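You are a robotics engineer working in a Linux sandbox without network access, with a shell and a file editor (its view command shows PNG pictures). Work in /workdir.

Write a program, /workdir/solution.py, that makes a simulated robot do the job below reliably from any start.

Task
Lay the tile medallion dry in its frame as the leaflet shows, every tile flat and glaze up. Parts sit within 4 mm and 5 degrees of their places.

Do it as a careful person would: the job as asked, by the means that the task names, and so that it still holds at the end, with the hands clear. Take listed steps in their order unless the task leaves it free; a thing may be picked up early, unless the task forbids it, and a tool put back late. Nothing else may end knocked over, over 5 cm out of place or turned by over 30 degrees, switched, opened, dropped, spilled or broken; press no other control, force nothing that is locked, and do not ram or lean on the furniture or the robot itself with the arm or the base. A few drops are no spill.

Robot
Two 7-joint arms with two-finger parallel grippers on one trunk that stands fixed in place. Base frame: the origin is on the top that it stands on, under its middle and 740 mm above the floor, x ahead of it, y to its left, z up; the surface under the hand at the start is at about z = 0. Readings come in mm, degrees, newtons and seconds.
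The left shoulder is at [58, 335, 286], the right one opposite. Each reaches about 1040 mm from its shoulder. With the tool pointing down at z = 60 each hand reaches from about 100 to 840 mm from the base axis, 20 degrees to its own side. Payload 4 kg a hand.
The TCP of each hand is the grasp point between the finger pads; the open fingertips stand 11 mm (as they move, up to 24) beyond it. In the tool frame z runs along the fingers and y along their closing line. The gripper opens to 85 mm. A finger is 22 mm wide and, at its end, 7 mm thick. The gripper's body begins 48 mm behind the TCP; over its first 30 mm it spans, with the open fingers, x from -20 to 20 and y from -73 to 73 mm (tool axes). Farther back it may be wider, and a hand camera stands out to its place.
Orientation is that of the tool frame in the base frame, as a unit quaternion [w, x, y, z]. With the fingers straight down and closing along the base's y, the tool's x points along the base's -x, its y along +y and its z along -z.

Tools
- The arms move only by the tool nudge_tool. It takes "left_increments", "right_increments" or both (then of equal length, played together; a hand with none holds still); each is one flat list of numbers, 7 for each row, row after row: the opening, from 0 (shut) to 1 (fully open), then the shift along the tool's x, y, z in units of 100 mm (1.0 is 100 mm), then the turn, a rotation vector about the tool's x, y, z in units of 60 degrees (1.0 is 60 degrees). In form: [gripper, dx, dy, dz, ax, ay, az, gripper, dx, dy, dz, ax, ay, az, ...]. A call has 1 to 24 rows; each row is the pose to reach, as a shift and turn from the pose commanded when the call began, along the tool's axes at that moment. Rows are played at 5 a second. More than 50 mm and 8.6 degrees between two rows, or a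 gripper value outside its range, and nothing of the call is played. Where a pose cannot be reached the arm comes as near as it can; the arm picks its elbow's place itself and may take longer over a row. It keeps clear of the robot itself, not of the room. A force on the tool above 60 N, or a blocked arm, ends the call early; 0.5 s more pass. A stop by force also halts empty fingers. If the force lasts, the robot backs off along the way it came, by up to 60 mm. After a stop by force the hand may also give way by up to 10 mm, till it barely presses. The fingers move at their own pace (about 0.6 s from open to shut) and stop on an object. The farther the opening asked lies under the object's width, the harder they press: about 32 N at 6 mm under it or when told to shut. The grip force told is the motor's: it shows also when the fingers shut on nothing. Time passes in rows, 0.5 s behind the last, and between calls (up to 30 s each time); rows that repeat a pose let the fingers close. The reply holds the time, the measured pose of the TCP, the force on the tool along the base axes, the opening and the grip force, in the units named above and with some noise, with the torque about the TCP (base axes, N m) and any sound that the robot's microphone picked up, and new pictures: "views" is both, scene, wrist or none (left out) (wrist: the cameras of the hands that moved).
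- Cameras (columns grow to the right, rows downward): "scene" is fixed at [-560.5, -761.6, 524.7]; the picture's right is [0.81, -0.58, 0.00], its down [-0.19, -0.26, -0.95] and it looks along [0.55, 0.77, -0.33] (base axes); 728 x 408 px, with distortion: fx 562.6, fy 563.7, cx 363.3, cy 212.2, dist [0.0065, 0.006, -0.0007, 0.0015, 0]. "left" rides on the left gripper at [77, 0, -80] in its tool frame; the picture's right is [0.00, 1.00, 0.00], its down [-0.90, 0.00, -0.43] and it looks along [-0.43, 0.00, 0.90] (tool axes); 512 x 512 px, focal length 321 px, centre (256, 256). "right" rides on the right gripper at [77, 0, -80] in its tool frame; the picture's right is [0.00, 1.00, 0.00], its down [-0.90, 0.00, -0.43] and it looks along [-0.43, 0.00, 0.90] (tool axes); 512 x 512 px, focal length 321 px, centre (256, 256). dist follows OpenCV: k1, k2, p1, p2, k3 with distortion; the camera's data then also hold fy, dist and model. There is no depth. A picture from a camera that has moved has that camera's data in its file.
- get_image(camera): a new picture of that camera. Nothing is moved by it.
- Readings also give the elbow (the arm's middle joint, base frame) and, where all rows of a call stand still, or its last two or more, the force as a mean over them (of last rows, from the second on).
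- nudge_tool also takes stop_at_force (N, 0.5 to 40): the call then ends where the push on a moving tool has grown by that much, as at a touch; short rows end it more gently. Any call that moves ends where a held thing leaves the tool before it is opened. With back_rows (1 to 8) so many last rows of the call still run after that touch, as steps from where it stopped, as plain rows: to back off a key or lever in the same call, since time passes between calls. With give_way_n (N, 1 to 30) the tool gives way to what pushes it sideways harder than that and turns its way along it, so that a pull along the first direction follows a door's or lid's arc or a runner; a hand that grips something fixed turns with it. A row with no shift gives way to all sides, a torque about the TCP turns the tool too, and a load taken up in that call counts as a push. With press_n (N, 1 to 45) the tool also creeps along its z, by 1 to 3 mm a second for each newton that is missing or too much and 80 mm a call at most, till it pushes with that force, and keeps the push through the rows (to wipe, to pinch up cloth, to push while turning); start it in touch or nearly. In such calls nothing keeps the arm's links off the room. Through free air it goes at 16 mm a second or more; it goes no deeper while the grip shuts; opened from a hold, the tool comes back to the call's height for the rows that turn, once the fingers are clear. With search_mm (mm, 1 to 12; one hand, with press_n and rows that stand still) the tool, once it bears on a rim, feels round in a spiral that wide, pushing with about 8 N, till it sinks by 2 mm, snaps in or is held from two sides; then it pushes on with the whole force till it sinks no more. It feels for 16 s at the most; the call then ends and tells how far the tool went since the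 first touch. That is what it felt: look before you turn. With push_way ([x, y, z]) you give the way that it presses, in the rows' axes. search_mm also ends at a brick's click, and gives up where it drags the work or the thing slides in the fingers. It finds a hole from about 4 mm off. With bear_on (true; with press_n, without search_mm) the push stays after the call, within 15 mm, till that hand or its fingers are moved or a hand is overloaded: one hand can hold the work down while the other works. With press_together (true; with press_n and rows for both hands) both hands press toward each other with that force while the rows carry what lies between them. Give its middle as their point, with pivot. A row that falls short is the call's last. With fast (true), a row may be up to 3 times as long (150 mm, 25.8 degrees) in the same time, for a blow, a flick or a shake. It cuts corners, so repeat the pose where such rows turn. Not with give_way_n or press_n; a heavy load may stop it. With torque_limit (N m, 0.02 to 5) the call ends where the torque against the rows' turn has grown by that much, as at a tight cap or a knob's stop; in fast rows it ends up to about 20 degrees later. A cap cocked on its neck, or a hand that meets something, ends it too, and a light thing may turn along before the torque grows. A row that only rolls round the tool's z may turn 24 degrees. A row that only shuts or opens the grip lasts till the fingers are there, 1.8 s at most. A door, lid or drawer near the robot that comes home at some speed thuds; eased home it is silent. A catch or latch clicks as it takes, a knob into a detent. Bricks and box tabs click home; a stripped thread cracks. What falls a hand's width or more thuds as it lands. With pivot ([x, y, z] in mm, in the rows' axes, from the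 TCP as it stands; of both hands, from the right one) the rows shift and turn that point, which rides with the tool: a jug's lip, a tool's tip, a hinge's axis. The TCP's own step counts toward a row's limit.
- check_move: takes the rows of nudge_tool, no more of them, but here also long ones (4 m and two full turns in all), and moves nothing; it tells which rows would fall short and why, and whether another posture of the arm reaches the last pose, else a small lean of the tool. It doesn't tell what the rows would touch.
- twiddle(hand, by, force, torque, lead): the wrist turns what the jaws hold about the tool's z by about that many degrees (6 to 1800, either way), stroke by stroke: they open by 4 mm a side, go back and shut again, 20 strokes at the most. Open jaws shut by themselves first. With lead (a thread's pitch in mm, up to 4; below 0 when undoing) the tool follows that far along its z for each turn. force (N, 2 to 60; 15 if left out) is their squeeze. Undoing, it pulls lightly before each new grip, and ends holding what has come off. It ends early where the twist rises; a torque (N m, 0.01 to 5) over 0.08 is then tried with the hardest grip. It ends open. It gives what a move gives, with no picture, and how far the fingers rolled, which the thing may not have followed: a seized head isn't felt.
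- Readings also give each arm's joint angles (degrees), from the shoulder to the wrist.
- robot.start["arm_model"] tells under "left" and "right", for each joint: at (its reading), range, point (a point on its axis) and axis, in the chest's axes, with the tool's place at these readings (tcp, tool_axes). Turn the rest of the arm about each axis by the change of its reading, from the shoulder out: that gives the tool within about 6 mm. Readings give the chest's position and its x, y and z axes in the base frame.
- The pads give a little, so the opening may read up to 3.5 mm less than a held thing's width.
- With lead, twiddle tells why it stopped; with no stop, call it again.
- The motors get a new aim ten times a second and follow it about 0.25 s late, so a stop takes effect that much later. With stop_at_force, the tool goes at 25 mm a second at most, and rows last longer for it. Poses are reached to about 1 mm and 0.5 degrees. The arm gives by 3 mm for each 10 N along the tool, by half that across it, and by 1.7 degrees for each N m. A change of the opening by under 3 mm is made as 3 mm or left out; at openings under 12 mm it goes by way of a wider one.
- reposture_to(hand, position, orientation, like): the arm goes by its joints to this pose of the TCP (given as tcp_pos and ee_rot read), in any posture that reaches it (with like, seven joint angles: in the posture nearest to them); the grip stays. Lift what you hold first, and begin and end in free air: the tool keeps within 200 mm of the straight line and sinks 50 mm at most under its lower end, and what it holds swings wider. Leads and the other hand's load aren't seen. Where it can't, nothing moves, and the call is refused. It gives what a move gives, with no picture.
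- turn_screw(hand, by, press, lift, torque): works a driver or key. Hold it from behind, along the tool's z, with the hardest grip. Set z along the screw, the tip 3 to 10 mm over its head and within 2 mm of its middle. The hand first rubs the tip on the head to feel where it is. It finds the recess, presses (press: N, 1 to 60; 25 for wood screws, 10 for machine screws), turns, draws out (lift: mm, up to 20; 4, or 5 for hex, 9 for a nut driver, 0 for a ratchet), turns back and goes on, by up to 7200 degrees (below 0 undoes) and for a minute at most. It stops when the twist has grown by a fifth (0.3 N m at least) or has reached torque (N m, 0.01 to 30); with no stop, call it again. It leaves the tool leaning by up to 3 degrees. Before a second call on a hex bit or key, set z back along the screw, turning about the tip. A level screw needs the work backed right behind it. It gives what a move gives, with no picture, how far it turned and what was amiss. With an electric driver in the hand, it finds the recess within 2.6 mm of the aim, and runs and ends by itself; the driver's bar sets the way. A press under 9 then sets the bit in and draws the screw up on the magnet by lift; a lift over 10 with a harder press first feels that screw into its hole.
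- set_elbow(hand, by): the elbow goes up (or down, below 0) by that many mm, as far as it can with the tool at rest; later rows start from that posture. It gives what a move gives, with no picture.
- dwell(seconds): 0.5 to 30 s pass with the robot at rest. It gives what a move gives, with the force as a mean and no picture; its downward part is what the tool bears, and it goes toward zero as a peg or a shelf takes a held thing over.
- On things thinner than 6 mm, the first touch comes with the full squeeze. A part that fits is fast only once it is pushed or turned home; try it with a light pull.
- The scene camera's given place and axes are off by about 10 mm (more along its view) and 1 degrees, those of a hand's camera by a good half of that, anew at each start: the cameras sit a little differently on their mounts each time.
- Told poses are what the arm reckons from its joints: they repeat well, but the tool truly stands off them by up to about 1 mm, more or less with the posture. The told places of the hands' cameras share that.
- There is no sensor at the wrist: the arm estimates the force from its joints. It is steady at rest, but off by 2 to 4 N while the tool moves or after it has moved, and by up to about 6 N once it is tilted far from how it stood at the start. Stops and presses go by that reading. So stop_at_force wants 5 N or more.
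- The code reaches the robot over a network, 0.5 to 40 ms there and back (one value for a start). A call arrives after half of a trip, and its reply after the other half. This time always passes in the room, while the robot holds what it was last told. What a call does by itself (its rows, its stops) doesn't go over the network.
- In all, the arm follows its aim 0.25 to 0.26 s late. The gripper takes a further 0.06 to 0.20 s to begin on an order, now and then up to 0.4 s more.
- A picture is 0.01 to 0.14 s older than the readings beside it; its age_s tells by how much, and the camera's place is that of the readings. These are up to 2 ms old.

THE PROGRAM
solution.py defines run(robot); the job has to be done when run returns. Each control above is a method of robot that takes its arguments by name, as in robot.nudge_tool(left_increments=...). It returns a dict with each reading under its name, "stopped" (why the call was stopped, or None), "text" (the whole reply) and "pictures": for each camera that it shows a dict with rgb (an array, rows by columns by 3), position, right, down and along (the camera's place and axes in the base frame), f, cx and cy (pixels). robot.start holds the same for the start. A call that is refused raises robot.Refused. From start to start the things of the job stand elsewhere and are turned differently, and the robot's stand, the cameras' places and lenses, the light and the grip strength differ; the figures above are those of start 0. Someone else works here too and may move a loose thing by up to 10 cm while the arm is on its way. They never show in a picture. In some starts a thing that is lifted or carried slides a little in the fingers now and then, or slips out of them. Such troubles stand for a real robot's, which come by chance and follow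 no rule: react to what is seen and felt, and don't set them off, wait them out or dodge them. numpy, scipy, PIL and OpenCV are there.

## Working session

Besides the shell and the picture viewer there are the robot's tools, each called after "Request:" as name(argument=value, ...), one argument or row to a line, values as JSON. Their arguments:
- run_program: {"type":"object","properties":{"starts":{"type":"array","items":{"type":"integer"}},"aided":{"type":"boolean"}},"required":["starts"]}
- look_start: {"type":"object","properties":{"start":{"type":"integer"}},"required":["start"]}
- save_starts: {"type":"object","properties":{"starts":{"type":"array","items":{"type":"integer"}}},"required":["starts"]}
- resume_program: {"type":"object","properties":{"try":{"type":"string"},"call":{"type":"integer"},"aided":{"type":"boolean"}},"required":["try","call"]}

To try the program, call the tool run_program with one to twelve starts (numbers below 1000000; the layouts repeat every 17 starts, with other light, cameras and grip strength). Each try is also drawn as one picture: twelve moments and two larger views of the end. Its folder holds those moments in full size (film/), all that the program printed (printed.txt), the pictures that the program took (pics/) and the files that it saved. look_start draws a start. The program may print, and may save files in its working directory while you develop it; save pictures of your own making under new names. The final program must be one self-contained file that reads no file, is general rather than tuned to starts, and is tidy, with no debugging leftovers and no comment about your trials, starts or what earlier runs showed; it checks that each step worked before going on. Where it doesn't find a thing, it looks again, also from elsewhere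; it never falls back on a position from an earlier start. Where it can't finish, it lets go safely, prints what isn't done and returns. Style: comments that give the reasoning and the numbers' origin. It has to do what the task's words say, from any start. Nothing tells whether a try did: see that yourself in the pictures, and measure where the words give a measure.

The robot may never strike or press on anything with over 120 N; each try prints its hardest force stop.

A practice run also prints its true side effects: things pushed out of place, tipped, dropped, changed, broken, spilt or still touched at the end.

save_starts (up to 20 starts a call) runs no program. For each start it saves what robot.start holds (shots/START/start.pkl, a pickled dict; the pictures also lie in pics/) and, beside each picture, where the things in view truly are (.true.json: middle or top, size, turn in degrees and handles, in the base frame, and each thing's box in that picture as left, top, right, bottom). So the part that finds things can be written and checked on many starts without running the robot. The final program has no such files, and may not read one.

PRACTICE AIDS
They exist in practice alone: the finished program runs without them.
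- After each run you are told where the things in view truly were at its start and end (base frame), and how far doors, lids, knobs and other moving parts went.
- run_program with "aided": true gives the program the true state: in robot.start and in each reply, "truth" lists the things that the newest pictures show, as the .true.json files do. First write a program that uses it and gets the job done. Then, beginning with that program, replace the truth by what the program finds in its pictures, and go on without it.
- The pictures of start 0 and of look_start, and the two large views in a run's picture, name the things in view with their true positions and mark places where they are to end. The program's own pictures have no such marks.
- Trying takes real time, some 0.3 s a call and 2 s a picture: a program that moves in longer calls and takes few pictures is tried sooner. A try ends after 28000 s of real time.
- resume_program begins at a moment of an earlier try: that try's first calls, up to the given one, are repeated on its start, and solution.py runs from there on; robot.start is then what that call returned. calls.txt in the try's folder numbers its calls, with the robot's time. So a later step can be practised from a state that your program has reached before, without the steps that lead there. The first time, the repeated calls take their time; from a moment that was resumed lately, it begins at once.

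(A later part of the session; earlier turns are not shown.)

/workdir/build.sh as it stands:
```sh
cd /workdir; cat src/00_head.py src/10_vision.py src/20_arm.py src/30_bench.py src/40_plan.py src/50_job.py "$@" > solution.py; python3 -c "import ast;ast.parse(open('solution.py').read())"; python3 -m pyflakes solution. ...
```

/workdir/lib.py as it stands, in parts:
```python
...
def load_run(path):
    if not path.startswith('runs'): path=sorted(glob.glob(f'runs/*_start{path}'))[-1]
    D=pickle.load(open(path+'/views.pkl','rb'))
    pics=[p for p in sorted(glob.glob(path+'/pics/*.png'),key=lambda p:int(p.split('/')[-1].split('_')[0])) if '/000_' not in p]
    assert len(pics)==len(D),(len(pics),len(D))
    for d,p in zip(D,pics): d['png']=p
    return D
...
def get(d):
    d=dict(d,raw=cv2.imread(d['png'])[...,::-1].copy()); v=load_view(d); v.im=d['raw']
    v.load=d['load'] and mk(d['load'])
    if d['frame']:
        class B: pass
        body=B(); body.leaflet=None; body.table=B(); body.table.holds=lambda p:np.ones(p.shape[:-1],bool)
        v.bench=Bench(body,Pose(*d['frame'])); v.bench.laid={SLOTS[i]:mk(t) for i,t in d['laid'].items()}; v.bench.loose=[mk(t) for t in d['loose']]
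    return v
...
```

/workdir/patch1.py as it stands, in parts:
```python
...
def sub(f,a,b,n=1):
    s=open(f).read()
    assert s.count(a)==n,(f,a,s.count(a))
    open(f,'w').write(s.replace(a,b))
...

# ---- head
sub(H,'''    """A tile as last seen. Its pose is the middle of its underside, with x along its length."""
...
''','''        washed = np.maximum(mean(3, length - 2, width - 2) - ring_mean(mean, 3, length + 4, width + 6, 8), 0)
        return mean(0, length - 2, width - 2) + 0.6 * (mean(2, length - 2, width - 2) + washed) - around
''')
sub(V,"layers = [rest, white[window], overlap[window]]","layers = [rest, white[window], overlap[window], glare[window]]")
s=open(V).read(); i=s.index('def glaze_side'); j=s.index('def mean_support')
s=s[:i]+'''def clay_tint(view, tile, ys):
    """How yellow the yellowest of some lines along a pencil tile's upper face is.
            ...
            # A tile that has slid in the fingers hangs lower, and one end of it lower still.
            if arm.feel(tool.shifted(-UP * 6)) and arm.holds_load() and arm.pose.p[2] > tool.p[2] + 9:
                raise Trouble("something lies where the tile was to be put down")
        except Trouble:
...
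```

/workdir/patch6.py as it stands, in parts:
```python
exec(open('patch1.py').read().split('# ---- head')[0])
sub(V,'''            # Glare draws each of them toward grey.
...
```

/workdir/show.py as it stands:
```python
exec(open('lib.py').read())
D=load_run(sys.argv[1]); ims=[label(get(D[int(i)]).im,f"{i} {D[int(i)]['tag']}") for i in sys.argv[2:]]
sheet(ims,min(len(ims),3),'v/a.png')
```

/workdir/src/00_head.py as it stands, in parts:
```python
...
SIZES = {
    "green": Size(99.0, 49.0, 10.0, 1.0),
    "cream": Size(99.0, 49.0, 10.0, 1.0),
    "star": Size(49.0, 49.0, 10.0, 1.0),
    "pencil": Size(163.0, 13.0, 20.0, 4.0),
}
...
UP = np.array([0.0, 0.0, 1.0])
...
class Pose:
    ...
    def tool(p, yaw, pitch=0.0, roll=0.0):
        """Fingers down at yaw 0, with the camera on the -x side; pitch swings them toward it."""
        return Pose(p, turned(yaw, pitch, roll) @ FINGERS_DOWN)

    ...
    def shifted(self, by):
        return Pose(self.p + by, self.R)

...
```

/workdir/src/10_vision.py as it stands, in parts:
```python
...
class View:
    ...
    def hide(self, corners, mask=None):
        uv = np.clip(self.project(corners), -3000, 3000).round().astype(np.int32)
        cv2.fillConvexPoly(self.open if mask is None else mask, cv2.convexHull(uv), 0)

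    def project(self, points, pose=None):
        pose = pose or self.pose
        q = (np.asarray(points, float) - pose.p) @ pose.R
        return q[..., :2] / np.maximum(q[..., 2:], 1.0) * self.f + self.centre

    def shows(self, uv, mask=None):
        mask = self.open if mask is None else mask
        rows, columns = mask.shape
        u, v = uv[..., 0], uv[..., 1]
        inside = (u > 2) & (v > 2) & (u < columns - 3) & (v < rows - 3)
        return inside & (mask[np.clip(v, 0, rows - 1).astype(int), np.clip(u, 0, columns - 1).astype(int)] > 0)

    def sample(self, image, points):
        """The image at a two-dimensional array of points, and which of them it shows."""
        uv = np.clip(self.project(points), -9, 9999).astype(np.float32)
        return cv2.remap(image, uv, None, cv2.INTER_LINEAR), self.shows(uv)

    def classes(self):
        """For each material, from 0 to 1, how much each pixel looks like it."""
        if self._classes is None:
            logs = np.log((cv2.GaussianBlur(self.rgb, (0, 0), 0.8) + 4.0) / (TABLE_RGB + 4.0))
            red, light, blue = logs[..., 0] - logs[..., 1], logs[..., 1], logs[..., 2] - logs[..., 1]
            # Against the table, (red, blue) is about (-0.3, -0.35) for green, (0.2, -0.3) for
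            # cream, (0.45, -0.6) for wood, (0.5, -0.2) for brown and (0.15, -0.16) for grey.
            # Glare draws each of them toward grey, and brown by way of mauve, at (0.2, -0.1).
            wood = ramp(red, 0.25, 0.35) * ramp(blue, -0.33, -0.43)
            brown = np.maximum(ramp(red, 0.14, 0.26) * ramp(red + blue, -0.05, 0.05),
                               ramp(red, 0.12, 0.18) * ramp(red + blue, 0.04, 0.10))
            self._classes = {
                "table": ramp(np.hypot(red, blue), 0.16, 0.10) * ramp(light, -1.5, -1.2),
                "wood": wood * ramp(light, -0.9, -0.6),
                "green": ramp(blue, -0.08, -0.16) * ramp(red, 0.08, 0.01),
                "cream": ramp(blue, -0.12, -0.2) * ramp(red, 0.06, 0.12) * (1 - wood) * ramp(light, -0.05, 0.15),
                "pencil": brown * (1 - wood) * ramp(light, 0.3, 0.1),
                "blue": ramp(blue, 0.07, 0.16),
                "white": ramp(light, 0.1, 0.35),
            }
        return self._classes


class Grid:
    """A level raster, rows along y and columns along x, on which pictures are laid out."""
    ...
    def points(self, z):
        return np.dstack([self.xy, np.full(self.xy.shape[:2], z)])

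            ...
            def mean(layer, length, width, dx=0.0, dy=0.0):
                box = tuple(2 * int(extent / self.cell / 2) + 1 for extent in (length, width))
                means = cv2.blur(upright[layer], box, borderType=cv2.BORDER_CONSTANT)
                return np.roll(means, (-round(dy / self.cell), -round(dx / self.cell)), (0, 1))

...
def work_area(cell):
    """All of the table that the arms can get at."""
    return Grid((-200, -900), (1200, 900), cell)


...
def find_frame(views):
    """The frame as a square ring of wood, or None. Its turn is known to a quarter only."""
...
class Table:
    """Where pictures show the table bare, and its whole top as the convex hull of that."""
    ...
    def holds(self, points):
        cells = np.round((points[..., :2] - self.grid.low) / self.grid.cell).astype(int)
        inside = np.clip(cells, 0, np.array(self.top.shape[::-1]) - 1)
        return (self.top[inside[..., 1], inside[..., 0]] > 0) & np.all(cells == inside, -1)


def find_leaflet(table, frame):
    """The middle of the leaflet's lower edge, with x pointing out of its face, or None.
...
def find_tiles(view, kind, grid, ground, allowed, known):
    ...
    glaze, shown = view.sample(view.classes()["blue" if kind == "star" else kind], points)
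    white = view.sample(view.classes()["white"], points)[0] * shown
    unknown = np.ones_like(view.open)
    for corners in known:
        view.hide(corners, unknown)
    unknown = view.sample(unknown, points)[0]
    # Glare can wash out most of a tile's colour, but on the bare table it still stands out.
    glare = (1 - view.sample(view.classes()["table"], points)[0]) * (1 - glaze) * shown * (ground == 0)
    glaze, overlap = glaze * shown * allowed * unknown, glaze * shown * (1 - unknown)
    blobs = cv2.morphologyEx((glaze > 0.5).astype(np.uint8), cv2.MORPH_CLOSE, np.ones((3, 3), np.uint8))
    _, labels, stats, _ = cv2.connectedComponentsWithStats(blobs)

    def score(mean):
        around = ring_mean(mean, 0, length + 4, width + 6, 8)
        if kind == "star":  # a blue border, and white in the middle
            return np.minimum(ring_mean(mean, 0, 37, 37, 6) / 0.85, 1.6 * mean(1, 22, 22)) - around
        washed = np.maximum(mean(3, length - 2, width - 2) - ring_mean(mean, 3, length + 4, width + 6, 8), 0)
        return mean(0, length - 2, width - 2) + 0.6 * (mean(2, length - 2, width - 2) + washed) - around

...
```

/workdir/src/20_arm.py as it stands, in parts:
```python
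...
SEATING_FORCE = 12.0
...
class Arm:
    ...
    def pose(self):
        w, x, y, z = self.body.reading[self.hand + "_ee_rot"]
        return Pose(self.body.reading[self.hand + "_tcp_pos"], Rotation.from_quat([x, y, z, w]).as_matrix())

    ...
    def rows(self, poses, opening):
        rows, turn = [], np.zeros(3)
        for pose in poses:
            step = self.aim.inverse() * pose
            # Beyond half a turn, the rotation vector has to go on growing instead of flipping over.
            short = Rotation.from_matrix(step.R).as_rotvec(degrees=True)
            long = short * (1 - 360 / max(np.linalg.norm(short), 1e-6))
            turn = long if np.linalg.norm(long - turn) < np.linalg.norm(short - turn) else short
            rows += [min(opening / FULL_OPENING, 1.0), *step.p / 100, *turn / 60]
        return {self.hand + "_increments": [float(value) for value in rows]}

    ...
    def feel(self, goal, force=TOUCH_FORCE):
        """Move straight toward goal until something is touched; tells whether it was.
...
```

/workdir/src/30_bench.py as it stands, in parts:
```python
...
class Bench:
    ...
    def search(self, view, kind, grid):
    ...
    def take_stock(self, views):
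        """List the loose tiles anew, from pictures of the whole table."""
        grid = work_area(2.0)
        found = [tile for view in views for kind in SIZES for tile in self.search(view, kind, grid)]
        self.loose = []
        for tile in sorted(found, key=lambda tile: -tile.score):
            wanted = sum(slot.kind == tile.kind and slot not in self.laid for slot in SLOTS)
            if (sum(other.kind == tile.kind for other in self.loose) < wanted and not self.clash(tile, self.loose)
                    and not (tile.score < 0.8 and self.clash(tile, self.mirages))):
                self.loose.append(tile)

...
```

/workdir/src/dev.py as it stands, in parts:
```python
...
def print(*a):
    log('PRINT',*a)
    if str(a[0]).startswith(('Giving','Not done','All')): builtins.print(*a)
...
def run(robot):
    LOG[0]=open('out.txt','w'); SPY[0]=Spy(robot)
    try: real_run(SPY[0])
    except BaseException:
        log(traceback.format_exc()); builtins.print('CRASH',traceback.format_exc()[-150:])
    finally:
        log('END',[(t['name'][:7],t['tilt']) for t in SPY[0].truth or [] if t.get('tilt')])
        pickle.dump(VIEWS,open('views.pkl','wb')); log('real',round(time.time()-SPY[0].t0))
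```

View /workdir/v/a.png

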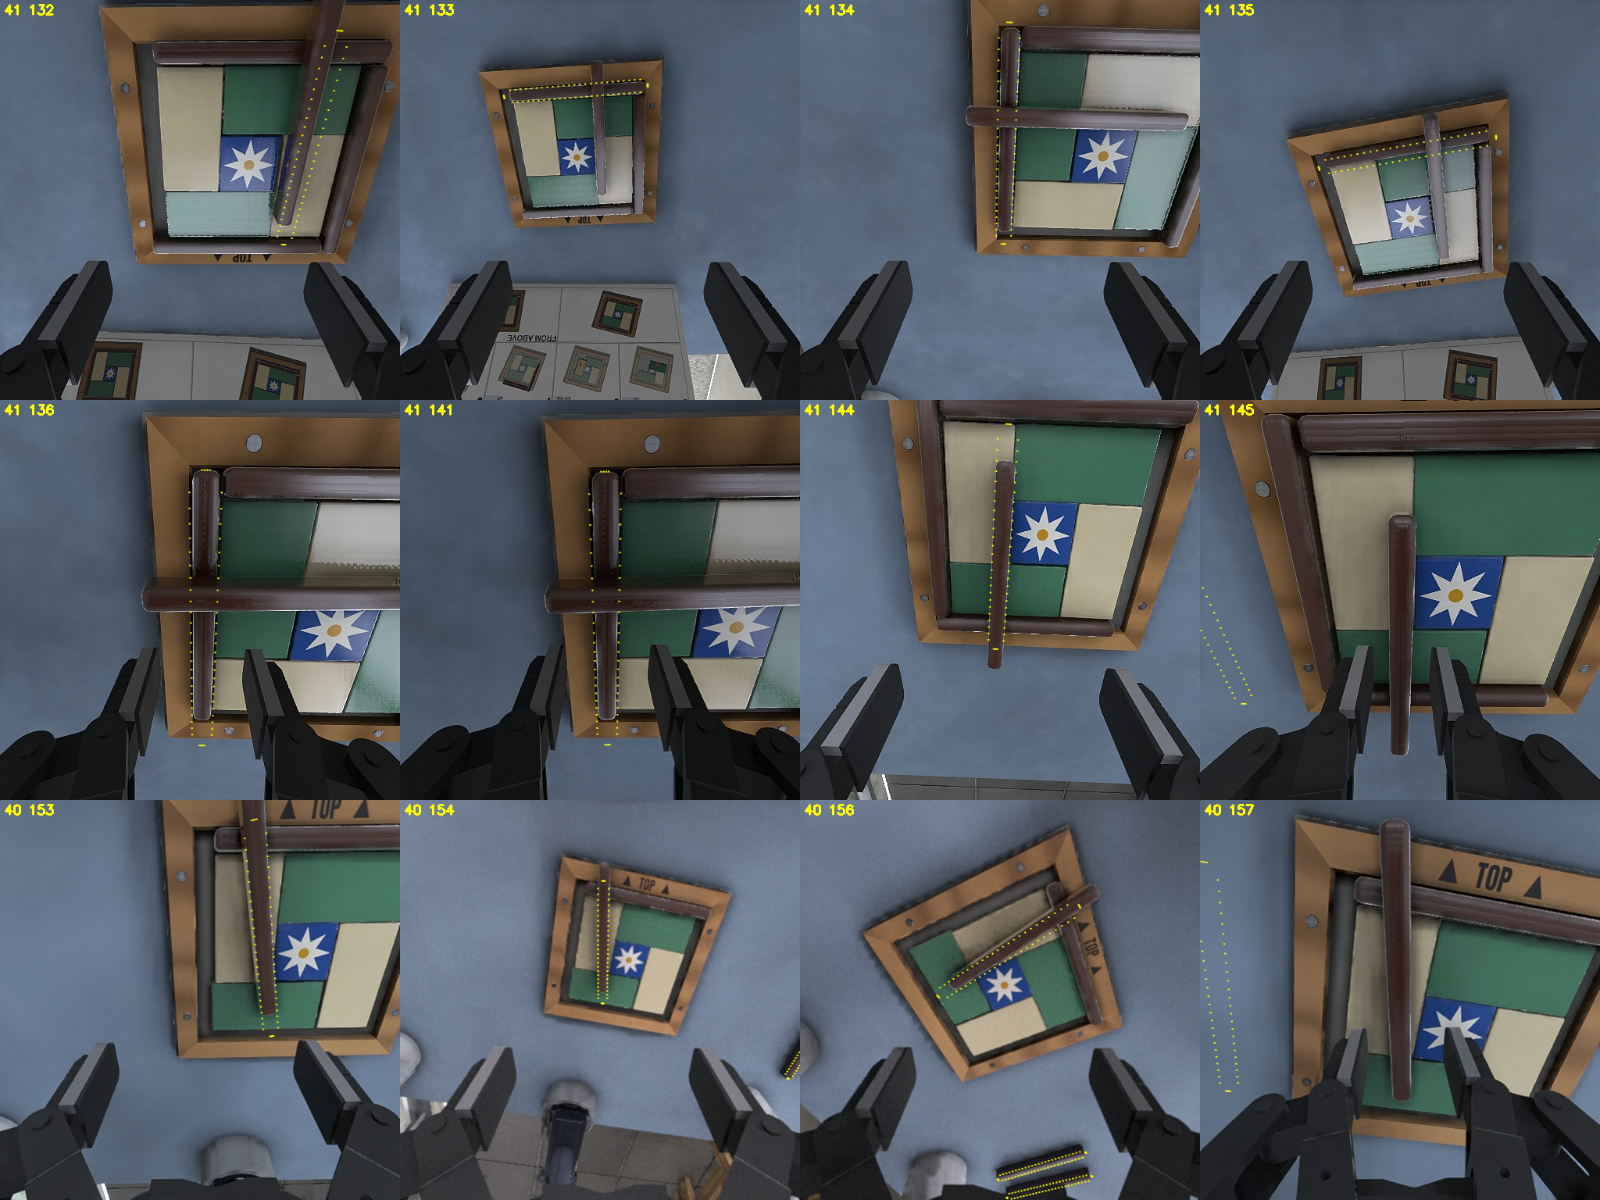

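```bash
cd /workdir && cat > patch7.py <<'EOF'
exec(open('patch1.py').read().split('# ---- head')[0])
sub(V,'''    blobs = cv2.morphologyEx((glaze > 0.5).astype(np.uint8), cv2.MORPH_CLOSE, np.ones((3, 3), np.uint8))
''','''    blobs = cv2.morphologyEx((glaze + overlap > 0.5).astype(np.uint8), cv2.MORPH_CLOSE, np.ones((3, 3), np.uint8))
''')
sub(V,'''        return mean(0, length - 2, width - 2) + 0.6 * (mean(2, length - 2, width - 2) + washed) - around

    for label, (column, row, columns, rows, cells) in enumerate(stats):
        share = cells * grid.cell ** 2 / (length * width)
''','''        own = mean(0, length - 2, width - 2)
        return own + 0.6 * (np.minimum(mean(2, length - 2, width - 2), own) + washed) - around

    shares = np.bincount(labels.ravel(), unknown.ravel()) * grid.cell ** 2 / (length * width)
    for label, ((column, row, columns, rows, _), share) in enumerate(zip(stats, shares)):
''')
EOF
python3 patch7.py; time python3 t_find.py > /tmp/f2.txt; cat /tmp/f2.txt | cut -c1-70 | paste - - | column -t -s$'\t'
```

```text
real	1m13.003s
user	1m12.589s
sys	0m1.230s
bash: column: command not found
```

```bash
cd /workdir && cat /tmp/f2.txt | cut -c1-70 | sed 's/start//; s/True//; s/\.0//g' | paste - - - 
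```

```text
31 79  vague 0 81 err 4 [0, 42] 234	31 97  vague 0 77 err 7 [0, 49] 231	31 113  vague 0 0 err 7 [32, 52] 238
31 114  vague 0 0 err 12 [32, 52] 336	31 115  vague 0 0 err 6 [32, 52] 241	31 116  vague 0 0 err 9 [32, 52] 281
32 114 False  90 90 err 152 [0, 13] 199	32 115   90 90 err 4 [0, 13] 231	33 92   0 90 err 2 [0, 13] 249
33 112   0 8 err 41 [19, 63] 249	33 116  vague 0 8 err 31 [19, 63] 234	33 117  vague 0 8 err 30 [19, 63] 272
37 108  vague 0 90 err 24 [0, 13] 233	38 134  vague 0 164 err 9 [0, 42] 226	38 136  vague 0 164 err 17 [0, 42] 215
34 116   0 4 err 20 [22, 53] 223	34 119  vague 0 4 err 18 [22, 53] 283	35 88   0 3 err 24 [17, 46] 231
35 108   0 0 err 47 [0, 20] 212	35 122  vague 0 90 err 8 [0, 13] 236	36 90  vague 0 0 err 13 [0, 20] 193
36 102   90 44 err 6 [0, 23] 210	36 103   90 44 err 5 [0, 23] 309	36 104   90 44 err 1 [0, 23] 189
36 113   90 44 err 2 [0, 23] 190	36 121  vague 90 44 err 1 [0, 23] 211	36 122   90 44 err 1 [0, 23] 344
36 123  vague 90 44 err 1 [0, 23] 211	36 124   90 44 err 2 [0, 23] 252	36 127   90 44 err 5 [0, 23] 168
36 149  vague 0 44 err 0 [0, 23] 209	36 154   90 44 err 1 [0, 23] 211	36 160   90 44 err 1 [0, 23] 195
36 182   90 42 err 1 [0, 24] 206	36 185  vague 90 40 err 1 [0, 24] 212	36 186   90 40 err 0 [0, 24] 345
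36 187  vague 90 40 err 0 [0, 24] 212	36 188  vague 90 40 err 1 [0, 24] 253	36 193  vague 0 0 err 43 [0, 20] 204
39 77  vague 0 72 err 19 [17, 40] 212	39 78  vague 0 72 err 15 [17, 40] 341	39 79  vague 0 72 err 20 [17, 40] 212
39 144  vague 0 4 err 17 [12, 42] 218	39 174  vague 0 0 err 36 [0, 20] 227	40 153  vague 0 5 err 9 [22, 55] 228
40 168 False  0 13 err 108 [0, 53] 235	40 184   0 90 err 3 [0, 13] 212	41 116   0 13 err 10 [0, 42] 223
41 135 False  0 5 err 58 [22, 55] 272	41 140 False  0 5 err 57 [22, 55] 274	41 144  vague 0 5 err 30 [22, 55] 226
42 78 False  0 0 err 85 [0, 20] 224	42 79  vague 0 0 err 7 [0, 20] 353	42 90  vague 0 5 err 8 [22, 57] 229
42 92  vague 0 5 err 24 [22, 57] 237	42 93  vague 0 5 err 15 [22, 57] 277	42 96  vague 0 0 err 22 [0, 20] 211
42 109  vague 0 0 err 16 [22, 42] 232	42 124  vague 0 47 err 11 [20, 43] 221	42 125  vague 0 47 err 3 [20, 43] 330
42 126   0 47 err 3 [20, 43] 210	Counter({(, True, False): 206, (False, True, True): 36, (np.False_	
```

```bash
cd /workdir && awk '/^\[61[0-9] /{f=1} f' runs/016_start40/out.txt | grep -v "  shift \[\|reply: every\|  laid\|as far as" | head -36 | sed 's/  */ /g' | cut -c1-200; python3 show.py 40 132 133 134; awk '/^\[58[0-9] /{f=1} f' runs/016_start39/out.txt | grep -v "  shift \[\|reply: every\|  laid" | head -14 | sed 's/  */ /g' | cut -c1-260
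```

```text
[610 850s v129] put down [ 430. -211.2 -120.1]
[616 860s v130] ===== top pencil tile
[619 864s v131] find True ROLL180 [ 429.7 -209.8 0. 60. -0. 0. ] TRUE [431.0, -210.0, 10.0] y-120.0 t180 z[0.0, 20.0]
[620 864s v131] pick left cost 3.0 [ 429.7 -209.8 0. 60. -0. 0. ] grip -32.0 [0. 0.] relay [ 430. -210. 60.] TRUE [431.0, -210.0, 10.0] y-120.0 t180 z[0.0, 20.0]
[628 874s v132] feel True left [ 0.5 -0.4 2.6] tip -0.4 load None
[635 881s v133] load 12.9 [31.6 0. -2. 0. 0. 0. ] at [ 430.3 -209.6 39.8 60.2 0.2 -0. ] TRUE [430.0, -210.0, 50.0] y-120.0 t180 z[40.0, 60.0]
[635 881s v133] meeting (array([ 405.7, -256.6, 100. ]), array([ 60., 0., -55.]), array([ 467.8, -200.1, 108.3]), array([-120., 0., -35.]))
[641 894s v134] load 12.9 [ 31.6 0. -2. 180. 0. 0. ] at [ 440.4 -238.8 85.5 -119.8 -0.4 55.1] TRUE [456.0, -258.0, 70.0] y-156.0 t116 z[29.0, 111.0]
[645 901s v134] feel False left [0.2 0.2 0.6] tip 74.2 load None
[648 907s v134] PRINT Setback: the taking hand shut to 0 mm on the pencil tile.
[653 919s v134] set_elbow [43.8, 70.0, -48.5, 45.2, 45.6, 78.6, 43.5] [56.3, 62.8, -4.2, 46.8, 3.6, 70.7, 60.6]
[655 922s v134] feel True left [ 0.4 -0.3 18.6] tip 14.4 load 12.4
[655 922s v134] PRINT While freeing the left hand: something lies where the tile was to be put down.
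[659 929s v134] feel True left [ 0.3 -0.2 18.6] tip 14.3 load 12.3
[659 929s v134] PRINT While freeing the left hand: something lies where the tile was to be put down.
[664 937s v134] feel True left [-0.2 -0.3 18.6] tip 14.3 load 12.3
[664 937s v134] PRINT While freeing the left hand: something lies where the tile was to be put down.
[666 939s v134] feel True left [ 0. -0.2 16.6] tip 14.3 load 12.3
[668 942s v134] ===== top pencil tile
[671 945s v135] find True ROLL180 [ 371.8 -265.3 0.1 60.3 -0. 0. ] 
[672 945s v135] pick left cost 3.1 [ 371.8 -265.3 0.1 60.3 -0. 0. ] grip -28.0 [ 0. 12.] relay [ 370. -270. 60.] 
[680 956s v136] feel True left [ 0.2 -0.4 2.5] tip -0.4 load None
[686 962s v137] load 12.9 [ 32.9 0. 3. 0. -12. 0. ] at [ 370.8 -270.1 39.4 60.1 -0. 0.1] TRUE [371.0, -270.0, 50.0] y-120.0 t180 z[40.0, 60.0]
[686 962s v137] meeting (array([ 286.6, -252.8, 100.8]), array([ 50.1, 6.8, -55.6]), array([ 349.6, -196.8, 108.3]), array([-120., 0., -35.]))
[689 969s v137] set_elbow [112.5, 42.4, 32.3, 123.5, -44.5, -27.9, 78.6] [98.8, 39.3, 13.1, 123.2, -53.2, -37.6, 93.0]
[691 975s v137] set_elbow [25.1, 38.7, 35.0, 97.4, -31.9, 86.9, 82.3] [11.4, 35.7, 13.2, 96.7, -23.5, 81.3, 71.7]
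[694 978s v138] load 12.9 [ 32.9 0. 3. 180. 12. 0. ] at [ 320.2 -239.5 85.4 -120. -0. 54.9] TRUE [314.0, -235.0, 92.0] y-120.0 t125 z[80.0, 103.0]
[697 984s v138] feel False left [ 0.1 -1.6 -1.5] tip 72.3 load None
[705 1010s v138] feel True left [-0.1 -0.1 4.3] tip 2.1 load -1.5
[707 1013s v138] put down [ 429.8 -240.2 -120.2]
[713 1023s v139] ===== top pencil tile
[717 1026s v140] pick left cost 1.7 [322.3 407.7 -0.1 176. 0. -0. ] grip -4.0 [ 0. -5.] final TRUE [323.0, 408.0, 10.0] y176.0 t0 z[0.0, 20.0]
[724 1034s v141] feel True left [0.7 0.1 3.1] tip 0.0 load None
[729 1040s v142] load 12.9 [ 0.7 0. -11.9 0. 5. 0. ] at [322.2 408.4 40.1 176. 0.1 -0.2] TRUE [322.0, 408.0, 50.0] y176.0 t0 z[40.0, 60.0]
[733 1046s v143] load 12.9 [ 0.7 0. -11.9 0. 5. 0. ] at [395.1 -48.7 40.7 89.9 -0.1 0.3] TRUE [395.0, -49.0, 51.0] y90.0 t0 z[40.0, 61.0]
[737 1050s v144] load 12.9 [ 0.7 0. -11.9 0. 5. 0. ] at [394.4 -47.6 26.2 89.9 -0.1 0.2] TRUE [395.0, -48.0, 36.0] y90.0 t0 z[26.0, 47.0]
[586 695s v122] feel True left [ 0.2 -0.6 3.2] tip 0.1 load None
[593 702s v123] load 12.7 [ -8.2 0. -11.4 0. 0. 0. ] at [ 488.7 -121.7 40.6 180. 0.1 0.1] TRUE [490.0, -120.0, 50.0] y0.0 t0 z[40.0, 61.0]
[595 704s v124] load 12.7 [ -8.2 0. -11.4 0. 0. 0. ] at [ 499.8 -46.3 39.8 -180. -0.2 -0.1] TRUE [501.0, -45.0, 50.0] y0.0 t1 z[39.0, 61.0]
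[596 705s v124] PRINT Setback: the left arm fell 11 mm and 1 degrees short.
[602 714s v124] feel True left [0.6 0.4 8.7] tip 13.9 load 2.8
[604 717s v124] put down [ 491. -119.8 -179.7]
[605 718s v124] SURVEY AGAIN
[649 793s v143] stock [('p', array([152., 230.]), 1.0), ('p', array([ 491., -119.]), 0.99), ('p', array([751., 124.]), 0.96), ('p', array([462., -41.]), 0.94)]
[649 793s v143] ===== top pencil tile
[652 814s v144] find True [462.5 -40.4 17.1 -1.9 3.7 0. ] TRUE [464.0, -40.0, 27.0] y178.0 t4 z[12.0, 42.0]
[653 814s v144] pick left cost 4.2 [462.5 -40.4 17.1 178.1 -3.7 -0. ] grip 0.0 [0. 0.] relay [280. -90. 180.] TRUE [464.0, -40.0, 27.0] y178.0 t4 z[12.0, 42.0]
[659 822s v145] feel False left [-0.5 -0.2 0. ] tip 28.0 load None
[666 834s v145] feel True left [ 0.3 -0.7 5.8] tip 11.0 load -0.2
[668 837s v145] put down [280.2 -90.6 179.8]
```

View /workdir/v/a.png

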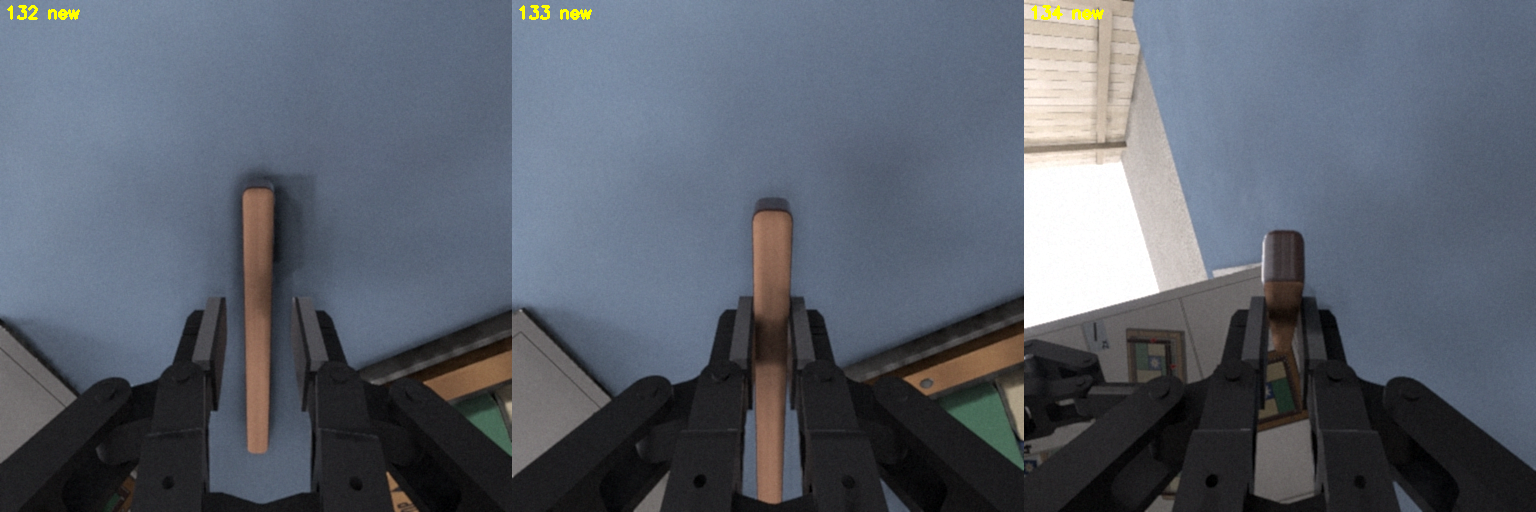

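```bash
cd /workdir && python3 - <<'EOF'
exec(open('patch1.py').read().split('# ---- head')[0])
sub(J,'''        arm.feel(tool.shifted(-UP * 6))
''','''        arm.feel(tool.shifted(-UP * 7), SEATING_FORCE)
''')
EOF
sh build.sh src/dev.py; awk 'length>120' src/[0-5]*.py
```

```text
2176 solution.py
```

Request:
run_program(
  starts=[102,103,104,105,106,107,108,109,110,111,112,113],
)

```text
start 102: the simulator could not run this start; take another

start 103: the simulator could not run this start; take another

start 104: the program did not end by itself; ended at 95 s after 62 calls; force stops 0; side effects: none; picture: runs/017_start104/film.png
truly, at the start (base frame, mm): blue star tile middle [306.0, -1.0, 5.0], turned 78.0 degrees; green wall tile middle [206.0, 387.0, 5.0], turned 135.0 degrees; brown pencil tile middle [449.0, 457.0, 10.0], turned -172.0 degrees; cream wall tile middle [474.0, 123.0, 5.0], turned 107.0 degrees; brown pencil tile middle [197.0, 587.0, 10.0], turned -109.0 degrees; green wall tile middle [114.0, -104.0, 5.0], turned -148.0 degrees; brown pencil tile middle [451.0, -184.0, 10.0], turned 2.0 degrees; cream wall tile middle [455.0, 356.0, 5.0], turned 44.0 degrees; brown pencil tile middle [350.0, -274.0, 10.0], turned 135.0 degrees; leaflet middle [629.0, 210.0, 133.0], turned -91.0 degrees
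truly, at the end (base frame, mm): blue star tile middle [306.0, -1.0, 5.0], turned 78.0 degrees; green wall tile middle [206.0, 387.0, 5.0], turned 135.0 degrees; brown pencil tile middle [449.0, 457.0, 10.0], turned -172.0 degrees; cream wall tile middle [474.0, 123.0, 5.0], turned 107.0 degrees; brown pencil tile middle [197.0, 587.0, 10.0], turned -109.0 degrees; green wall tile middle [114.0, -104.0, 5.0], turned -148.0 degrees; brown pencil tile middle [451.0, -184.0, 10.0], turned 2.0 degrees; cream wall tile middle [455.0, 356.0, 5.0], turned 44.0 degrees; brown pencil tile middle [350.0, -274.0, 10.0], turned 135.0 degrees; leaflet middle [629.0, 210.0, 133.0], turned -91.0 degrees

start 105: the program did not end by itself; ended at 96 s after 62 calls; force stops 0; side effects: none; picture: runs/017_start105/film.png
truly, at the start (base frame, mm): blue star tile middle [499.0, -84.0, 5.0], turned -6.0 degrees; green wall tile middle [229.0, 606.0, 5.0], turned 120.0 degrees; brown pencil tile middle [249.0, 412.0, 10.0], turned 93.0 degrees; cream wall tile middle [152.0, -19.0, 5.0], turned 179.0 degrees; brown pencil tile middle [381.0, 519.0, 10.0], turned 76.0 degrees; green wall tile middle [340.0, -120.0, 5.0], turned -33.0 degrees; brown pencil tile middle [152.0, -125.0, 10.0], turned -164.0 degrees; cream wall tile middle [154.0, 406.0, 5.0], turned 10.0 degrees; brown pencil tile middle [315.0, -286.0, 10.0], turned 14.0 degrees; leaflet middle [596.0, 258.0, 133.0], turned -95.0 degrees
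truly, at the end (base frame, mm): blue star tile middle [499.0, -84.0, 5.0], turned -6.0 degrees; green wall tile middle [229.0, 606.0, 5.0], turned 120.0 degrees; brown pencil tile middle [249.0, 412.0, 10.0], turned 93.0 degrees; cream wall tile middle [152.0, -19.0, 5.0], turned 179.0 degrees; brown pencil tile middle [381.0, 519.0, 10.0], turned 76.0 degrees; green wall tile middle [340.0, -120.0, 5.0], turned -33.0 degrees; brown pencil tile middle [152.0, -125.0, 10.0], turned -164.0 degrees; cream wall tile middle [154.0, 406.0, 5.0], turned 10.0 degrees; brown pencil tile middle [315.0, -286.0, 10.0], turned 14.0 degrees; leaflet middle [596.0, 258.0, 133.0], turned -95.0 degrees

start 106: the simulator could not run this start; take another

start 107: the simulator could not run this start; take another

start 108: the simulator could not run this start; take another

start 109: the simulator could not run this start; take another

start 110: the program ran to its end; ended at 583 s after 390 calls; force stops 0; side effects: none; picture: runs/017_start110/film.png
truly, at the start (base frame, mm): blue star tile middle [206.0, -198.0, 5.0], turned -137.0 degrees; green wall tile middle [291.0, 469.0, 5.0], turned -136.0 degrees; brown pencil tile middle [268.0, 267.0, 10.0], turned 137.0 degrees; brown pencil tile middle [293.0, 366.0, 10.0], turned -12.0 degrees; green wall tile middle [437.0, -51.0, 5.0], turned -102.0 degrees; brown pencil tile middle [335.0, -377.0, 10.0], turned -178.0 degrees; cream wall tile middle [68.0, 117.0, 5.0], turned -146.0 degrees; brown pencil tile middle [426.0, -256.0, 10.0], turned 4.0 degrees; leaflet middle [612.0, 75.0, 133.0], turned -89.0 degrees
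truly, at the end (base frame, mm): blue star tile middle [261.0, 9.0, 17.0], turned -90.0 degrees; green wall tile middle [211.0, 35.0, 17.0], turned 90.0 degrees; brown pencil tile middle [343.0, 2.0, 22.0], turned 90.0 degrees; cream wall tile middle [236.0, -40.0, 17.0], turned 0.0 degrees; brown pencil tile middle [254.0, -73.0, 22.0], turned 0.0 degrees; green wall tile middle [310.0, -15.0, 17.0], turned -90.0 degrees; brown pencil tile middle [178.0, 17.0, 22.0], turned -90.0 degrees; cream wall tile middle [286.0, 60.0, 17.0], turned 180.0 degrees; brown pencil tile middle [268.0, 92.0, 22.0], turned 0.0 degrees
All nine tiles lie in their places.

start 111: the simulator could not run this start; take another

start 112: the simulator could not run this start; take another

start 113: the simulator could not run this start; take another
```

```bash
cd /workdir; ls -d runs/017*; for s in 104 105; do ls runs/017_start$s; cat runs/017_start$s/printed.txt | tail -5; tail -3 runs/017_start$s/out.txt | cut -c1-200; tail -4 runs/017_start$s/calls.txt; done; head -5 runs/017_start110/out.txt | cut -c1-200; tail -2 runs/017_start110/out.txt; free -m; nproc; df -h /workdir /tmp | cat; du -sh runs; cat /sys/fs/cgroup/memory.max /sys/fs/cgroup/memory.peak /sys/fs/cgroup/memory.events 2>/dev/null
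```

```text
runs/017_start102
runs/017_start103
runs/017_start104
runs/017_start105
runs/017_start106
runs/017_start107
runs/017_start108
runs/017_start109
runs/017_start110
runs/017_start111
runs/017_start112
runs/017_start113
calls.txt
film
film.png
out.txt
pics
printed.txt
solution.py
[52 88s v15]    reply: right hand out of reach, approached as far as the arm can row 1
[52 88s v15]    set_elbow [52.0, 43.7, -39.5, 65.8, 26.7, 79.1, -34.8] [70.7, 38.0, 0.2, 67.1, 0.0, 75.0, -17.1]
59 93.3 s get_image
60 93.3 s check_move
61 94.8 s nudge_tool
62 94.9 s get_image
calls.txt
film
film.png
out.txt
pics
printed.txt
solution.py
[52 90s v15]    reply: right hand out of reach, approached as far as the arm can row 1
[52 90s v15]    set_elbow [51.1, 43.3, -40.1, 66.9, 26.6, 78.8, -35.3] [69.7, 37.5, -0.9, 67.9, 0.4, 74.7, -17.7]
59 94.8 s get_image
60 94.9 s check_move
61 96.4 s nudge_tool
62 96.4 s get_image
[26 60s v7]    reply: left hand out of reach, approached as far as the arm can row 1
[26 60s v7]    set_elbow [27.0, 30.1, -48.4, 93.0, 23.8, 68.1, 77.0] [36.7, 25.6, -31.8, 93.4, 14.3, 65.3, 85.7]
[52 93s v15]    reply: right hand out of reach, approached as far as the arm can row 1
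[52 93s v15]    set_elbow [35.3, 26.6, -49.8, 98.3, 22.3, 65.5, -41.8] [48.0, 21.5, -29.7, 98.8, 12.0, 62.8, -31.9]
[59 100s v17]    reply: right hand out of reach, approached as far as the arm can row 1
[390 583s v76] END []
[390 583s v76] real 1086
               total        used        free      shared  buff/cache   available
Mem:            3984         371        3599          13         237        3612
Swap:              0           0           0
2
Filesystem      Size  Used Avail Use% Mounted on
/dev/vda        252G  3.2G   78G   4% /
/dev/vda        252G  3.2G   78G   4% /
1.8G	runs
```

```bash
cd /workdir && cat > t_mem.py <<'EOF'
import resource,time
exec(open('/workdir/lib.py').read())
def rss(t): print(t,resource.getrusage(resource.RUSAGE_SELF).ru_maxrss//1024,'MB',round(time.process_time(),1),'s')
rss('base')
D=load_run('110'); n=next(i for i,d in enumerate(D) if d['frame'])
last=D[n]; V=[]
for d in D[:n]:
    e=next(x for x in D[n:] if x['hand']==d['hand']); V.append(get(dict(d,error=e['error'],table=e['table'],cal=True))); del V[-1].im
rss(f'{n} views')
fr=find_frame(V[:8]); rss('frame')
T=Table(V); rss('table')
L=find_leaflet(T,fr); rss('leaflet')
b=get(last).bench; b.body.table=T; b.body.leaflet=L; b.take_stock(V); rss('stock')
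print([(t.kind[0],t.pose.p[:2].round().tolist(),round(t.score,2)) for t in b.loose])
EOF
python3 t_mem.py; grep -n "classes()\|\.raw\|_classes" src/*.py
```

```text
base 92 MB 0.6 s
20 views 223 MB 0.8 s
frame 311 MB 1.3 s
table 405 MB 1.6 s
leaflet 405 MB 2.7 s
stock 521 MB 21.7 s
[('s', [207.0, -198.0], 1.12), ('p', [426.0, -256.0], 1.01), ('p', [334.0, -378.0], 1.01), ('g', [436.0, -53.0], 1.01), ('c', [70.0, 118.0], 1.0), ('c', [73.0, -141.0], 1.0), ('p', [294.0, 365.0], 1.0), ('p', [268.0, 267.0], 1.0), ('g', [291.0, 469.0], 0.99)]
src/10_vision.py:37:            samples.append(cv2.blur(view.raw, (3, 3))[v, u])
src/10_vision.py:57:        self.raw = np.asarray(picture["rgb"], np.float32)
src/10_vision.py:67:        self.rgb = self.raw * (TABLE_RGB / self.camera.table_rgb)
src/10_vision.py:68:        self.open = np.ones(self.raw.shape[:2], np.uint8)
src/10_vision.py:69:        self._classes = None
src/10_vision.py:104:        if self._classes is None:
src/10_vision.py:113:            self._classes = {
src/10_vision.py:122:        return self._classes
src/10_vision.py:183:        layer, shown = view.sample(view.classes()["wood"], grid.points(RIM))
src/10_vision.py:221:            layer, shown = view.sample(view.classes()["table"], self.grid.points(0))
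src/10_vision.py:261:    glaze, shown = view.sample(view.classes()["blue" if kind == "star" else kind], points)
src/10_vision.py:262:    white = view.sample(view.classes()["white"], points)[0] * shown
src/10_vision.py:268:    glare = (1 - view.sample(view.classes()["table"], points)[0]) * (1 - glaze) * shown * (ground == 0)
```

```bash
cd /workdir && cat > patch8.py <<'EOF'
exec(open('patch1.py').read().split('# ---- head')[0])
sub(V,'''cv2.blur(view.raw, (3, 3))[v, u]''','''cv2.boxFilter(view.raw, cv2.CV_32F, (3, 3))[v, u]''')
sub(V,'''np.asarray(picture["rgb"], np.float32)''','''np.ascontiguousarray(picture["rgb"], np.uint8)''')
sub(V,'''        self._classes = None
        gap''','''        gap''')
s=open(V).read()
a=s.index("        if self._classes is None:\n"); b=s.index("        return self._classes\n")
body=s[a:b].split('\n',1)[1]
body=''.join(l[4:]+'\n' for l in body.splitlines()).replace('self._classes = {','return {')
s=s[:a]+body+s[b+len("        return self._classes\n"):]
open(V,'w').write(s)
sub(V,'''    glaze, shown = view.sample(view.classes()["blue" if kind == "star" else kind], points)
    white = view.sample(view.classes()["white"], points)[0] * shown
    unknown = np.ones_like(view.open)
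    for corners in known:
        view.hide(corners, unknown)
    unknown = view.sample(unknown, points)[0]
    # Glare can wash out most of a tile's colour, but on the bare table it still stands out.
    glare = (1 - view.sample(view.classes()["table"], points)[0]) * (1 - glaze) * shown * (ground == 0)
''','''    classes, unknown = view.classes(), np.ones_like(view.open)
    for corners in known:
        view.hide(corners, unknown)
    sampled, shown = view.sample(np.dstack([classes[kind], classes["white"], classes["table"], unknown]), points)
    glaze, white, table, unknown = np.moveaxis(sampled * shown[..., None], -1, 0)
    # Glare can wash out most of a tile's colour, but on the bare table it still stands out.
    glare = (1 - table) * (1 - glaze) * shown * (ground == 0)
''')
sub(V,'''glaze * shown * allowed * unknown, glaze * shown * (1 - unknown)''','''glaze * allowed * unknown, glaze * (1 - unknown)''')
sub(V,'''"blue": ramp''','''"star": ramp''')
sub(B,'''        grid = work_area(2.0)
        found = [tile for view in views for kind in SIZES for tile in self.search(view, kind, grid)]
''','''        found, spots = [], work_area(20.0).points(0)
        for view in views:
            shown = spots[view.shows(view.project(spots)) & self.body.table.holds(spots)]
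            if len(shown):
                grid = Grid(shown.min(0) - 50, shown.max(0) + 50, 2.0)
                found += [tile for kind in SIZES for tile in self.search(view, kind, grid)]
''')
EOF
python3 patch8.py; sed -n 98,122p src/10_vision.py; python3 t_mem.py; python3 - <<'EOF'
import pickle
d=pickle.load(open('/workdir/shots/0/start.pkl','rb')); print(d['pictures']['left']['rgb'].dtype)
EOF
```

```text
        uv = np.clip(self.project(points), -9, 9999).astype(np.float32)
        return cv2.remap(image, uv, None, cv2.INTER_LINEAR), self.shows(uv)

    def classes(self):
        """For each material, from 0 to 1, how much each pixel looks like it."""
        logs = np.log((cv2.GaussianBlur(self.rgb, (0, 0), 0.8) + 4.0) / (TABLE_RGB + 4.0))
        red, light, blue = logs[..., 0] - logs[..., 1], logs[..., 1], logs[..., 2] - logs[..., 1]
        # Against the table, (red, blue) is about (-0.3, -0.35) for green, (0.2, -0.3) for
        # cream, (0.45, -0.6) for wood, (0.5, -0.2) for brown and (0.15, -0.16) for grey.
        # Glare draws each of them toward grey, and brown by way of mauve, at (0.2, -0.1).
        wood = ramp(red, 0.25, 0.35) * ramp(blue, -0.33, -0.43)
        brown = np.maximum(ramp(red, 0.14, 0.26) * ramp(red + blue, -0.05, 0.05),
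                           ramp(red, 0.12, 0.18) * ramp(red + blue, 0.04, 0.10))
        return {
            "table": ramp(np.hypot(red, blue), 0.16, 0.10) * ramp(light, -1.5, -1.2),
            "wood": wood * ramp(light, -0.9, -0.6),
            "green": ramp(blue, -0.08, -0.16) * ramp(red, 0.08, 0.01),
            "cream": ramp(blue, -0.12, -0.2) * ramp(red, 0.06, 0.12) * (1 - wood) * ramp(light, -0.05, 0.15),
            "pencil": brown * (1 - wood) * ramp(light, 0.3, 0.1),
            "star": ramp(blue, 0.07, 0.16),
            "white": ramp(light, 0.1, 0.35),
        }


class Grid:
base 93 MB 0.5 s
20 views 176 MB 0.7 s
frame 202 MB 1.3 s
table 202 MB 1.7 s
leaflet 202 MB 2.9 s
stock 244 MB 8.5 s
[('s', [207.0, -198.0], 1.12), ('p', [426.0, -256.0], 1.01), ('p', [334.0, -378.0], 1.01), ('g', [436.0, -53.0], 1.01), ('c', [70.0, 118.0], 1.0), ('c', [73.0, -141.0], 1.0), ('p', [294.0, 365.0], 1.0), ('p', [268.0, 267.0], 1.0), ('g', [291.0, 469.0], 0.99)]
uint8
```

```bash
cd /workdir && sed -i "s/log('real',round(time.time()-SPY\[0\].t0))/log('real',round(time.time()-SPY[0].t0),'MB',__import__('resource').getrusage(0).ru_maxrss\/\/1024)/" src/dev.py && sh build.sh src/dev.py && rm -rf runs/017_start10[2-9] runs/017_start11[1-3] && cat > sum.sh <<'EOF'
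# summary of the newest batch
b=$(ls -d runs/0* | tail -1 | cut -d/ -f2 | cut -d_ -f1)
for d in runs/${b}_*; do echo "== $d $(grep -B1 '  level\|PROUD' $d/out.txt | grep -o 'tip [0-9.]*' | tr '\n' ' ') $(tail -1 $d/out.txt | cut -d']' -f2)"; grep -h "ROLL\|PRINT\|PROUD\|OBJECTED\|DRAG\|SURVEY\|Error\|VAGUE" $d/out.txt | grep -v "for practice\.\|All nine" | sed 's/np.float64//g; s/\([0-9]\.[0-9]\)[0-9]*/\1/g; s/  */ /g; s/the left arm was stopped\|the right arm was stopped//' | cut -c1-130 | head -${1:-14}; done
EOF
```

```text
2176 solution.py
```

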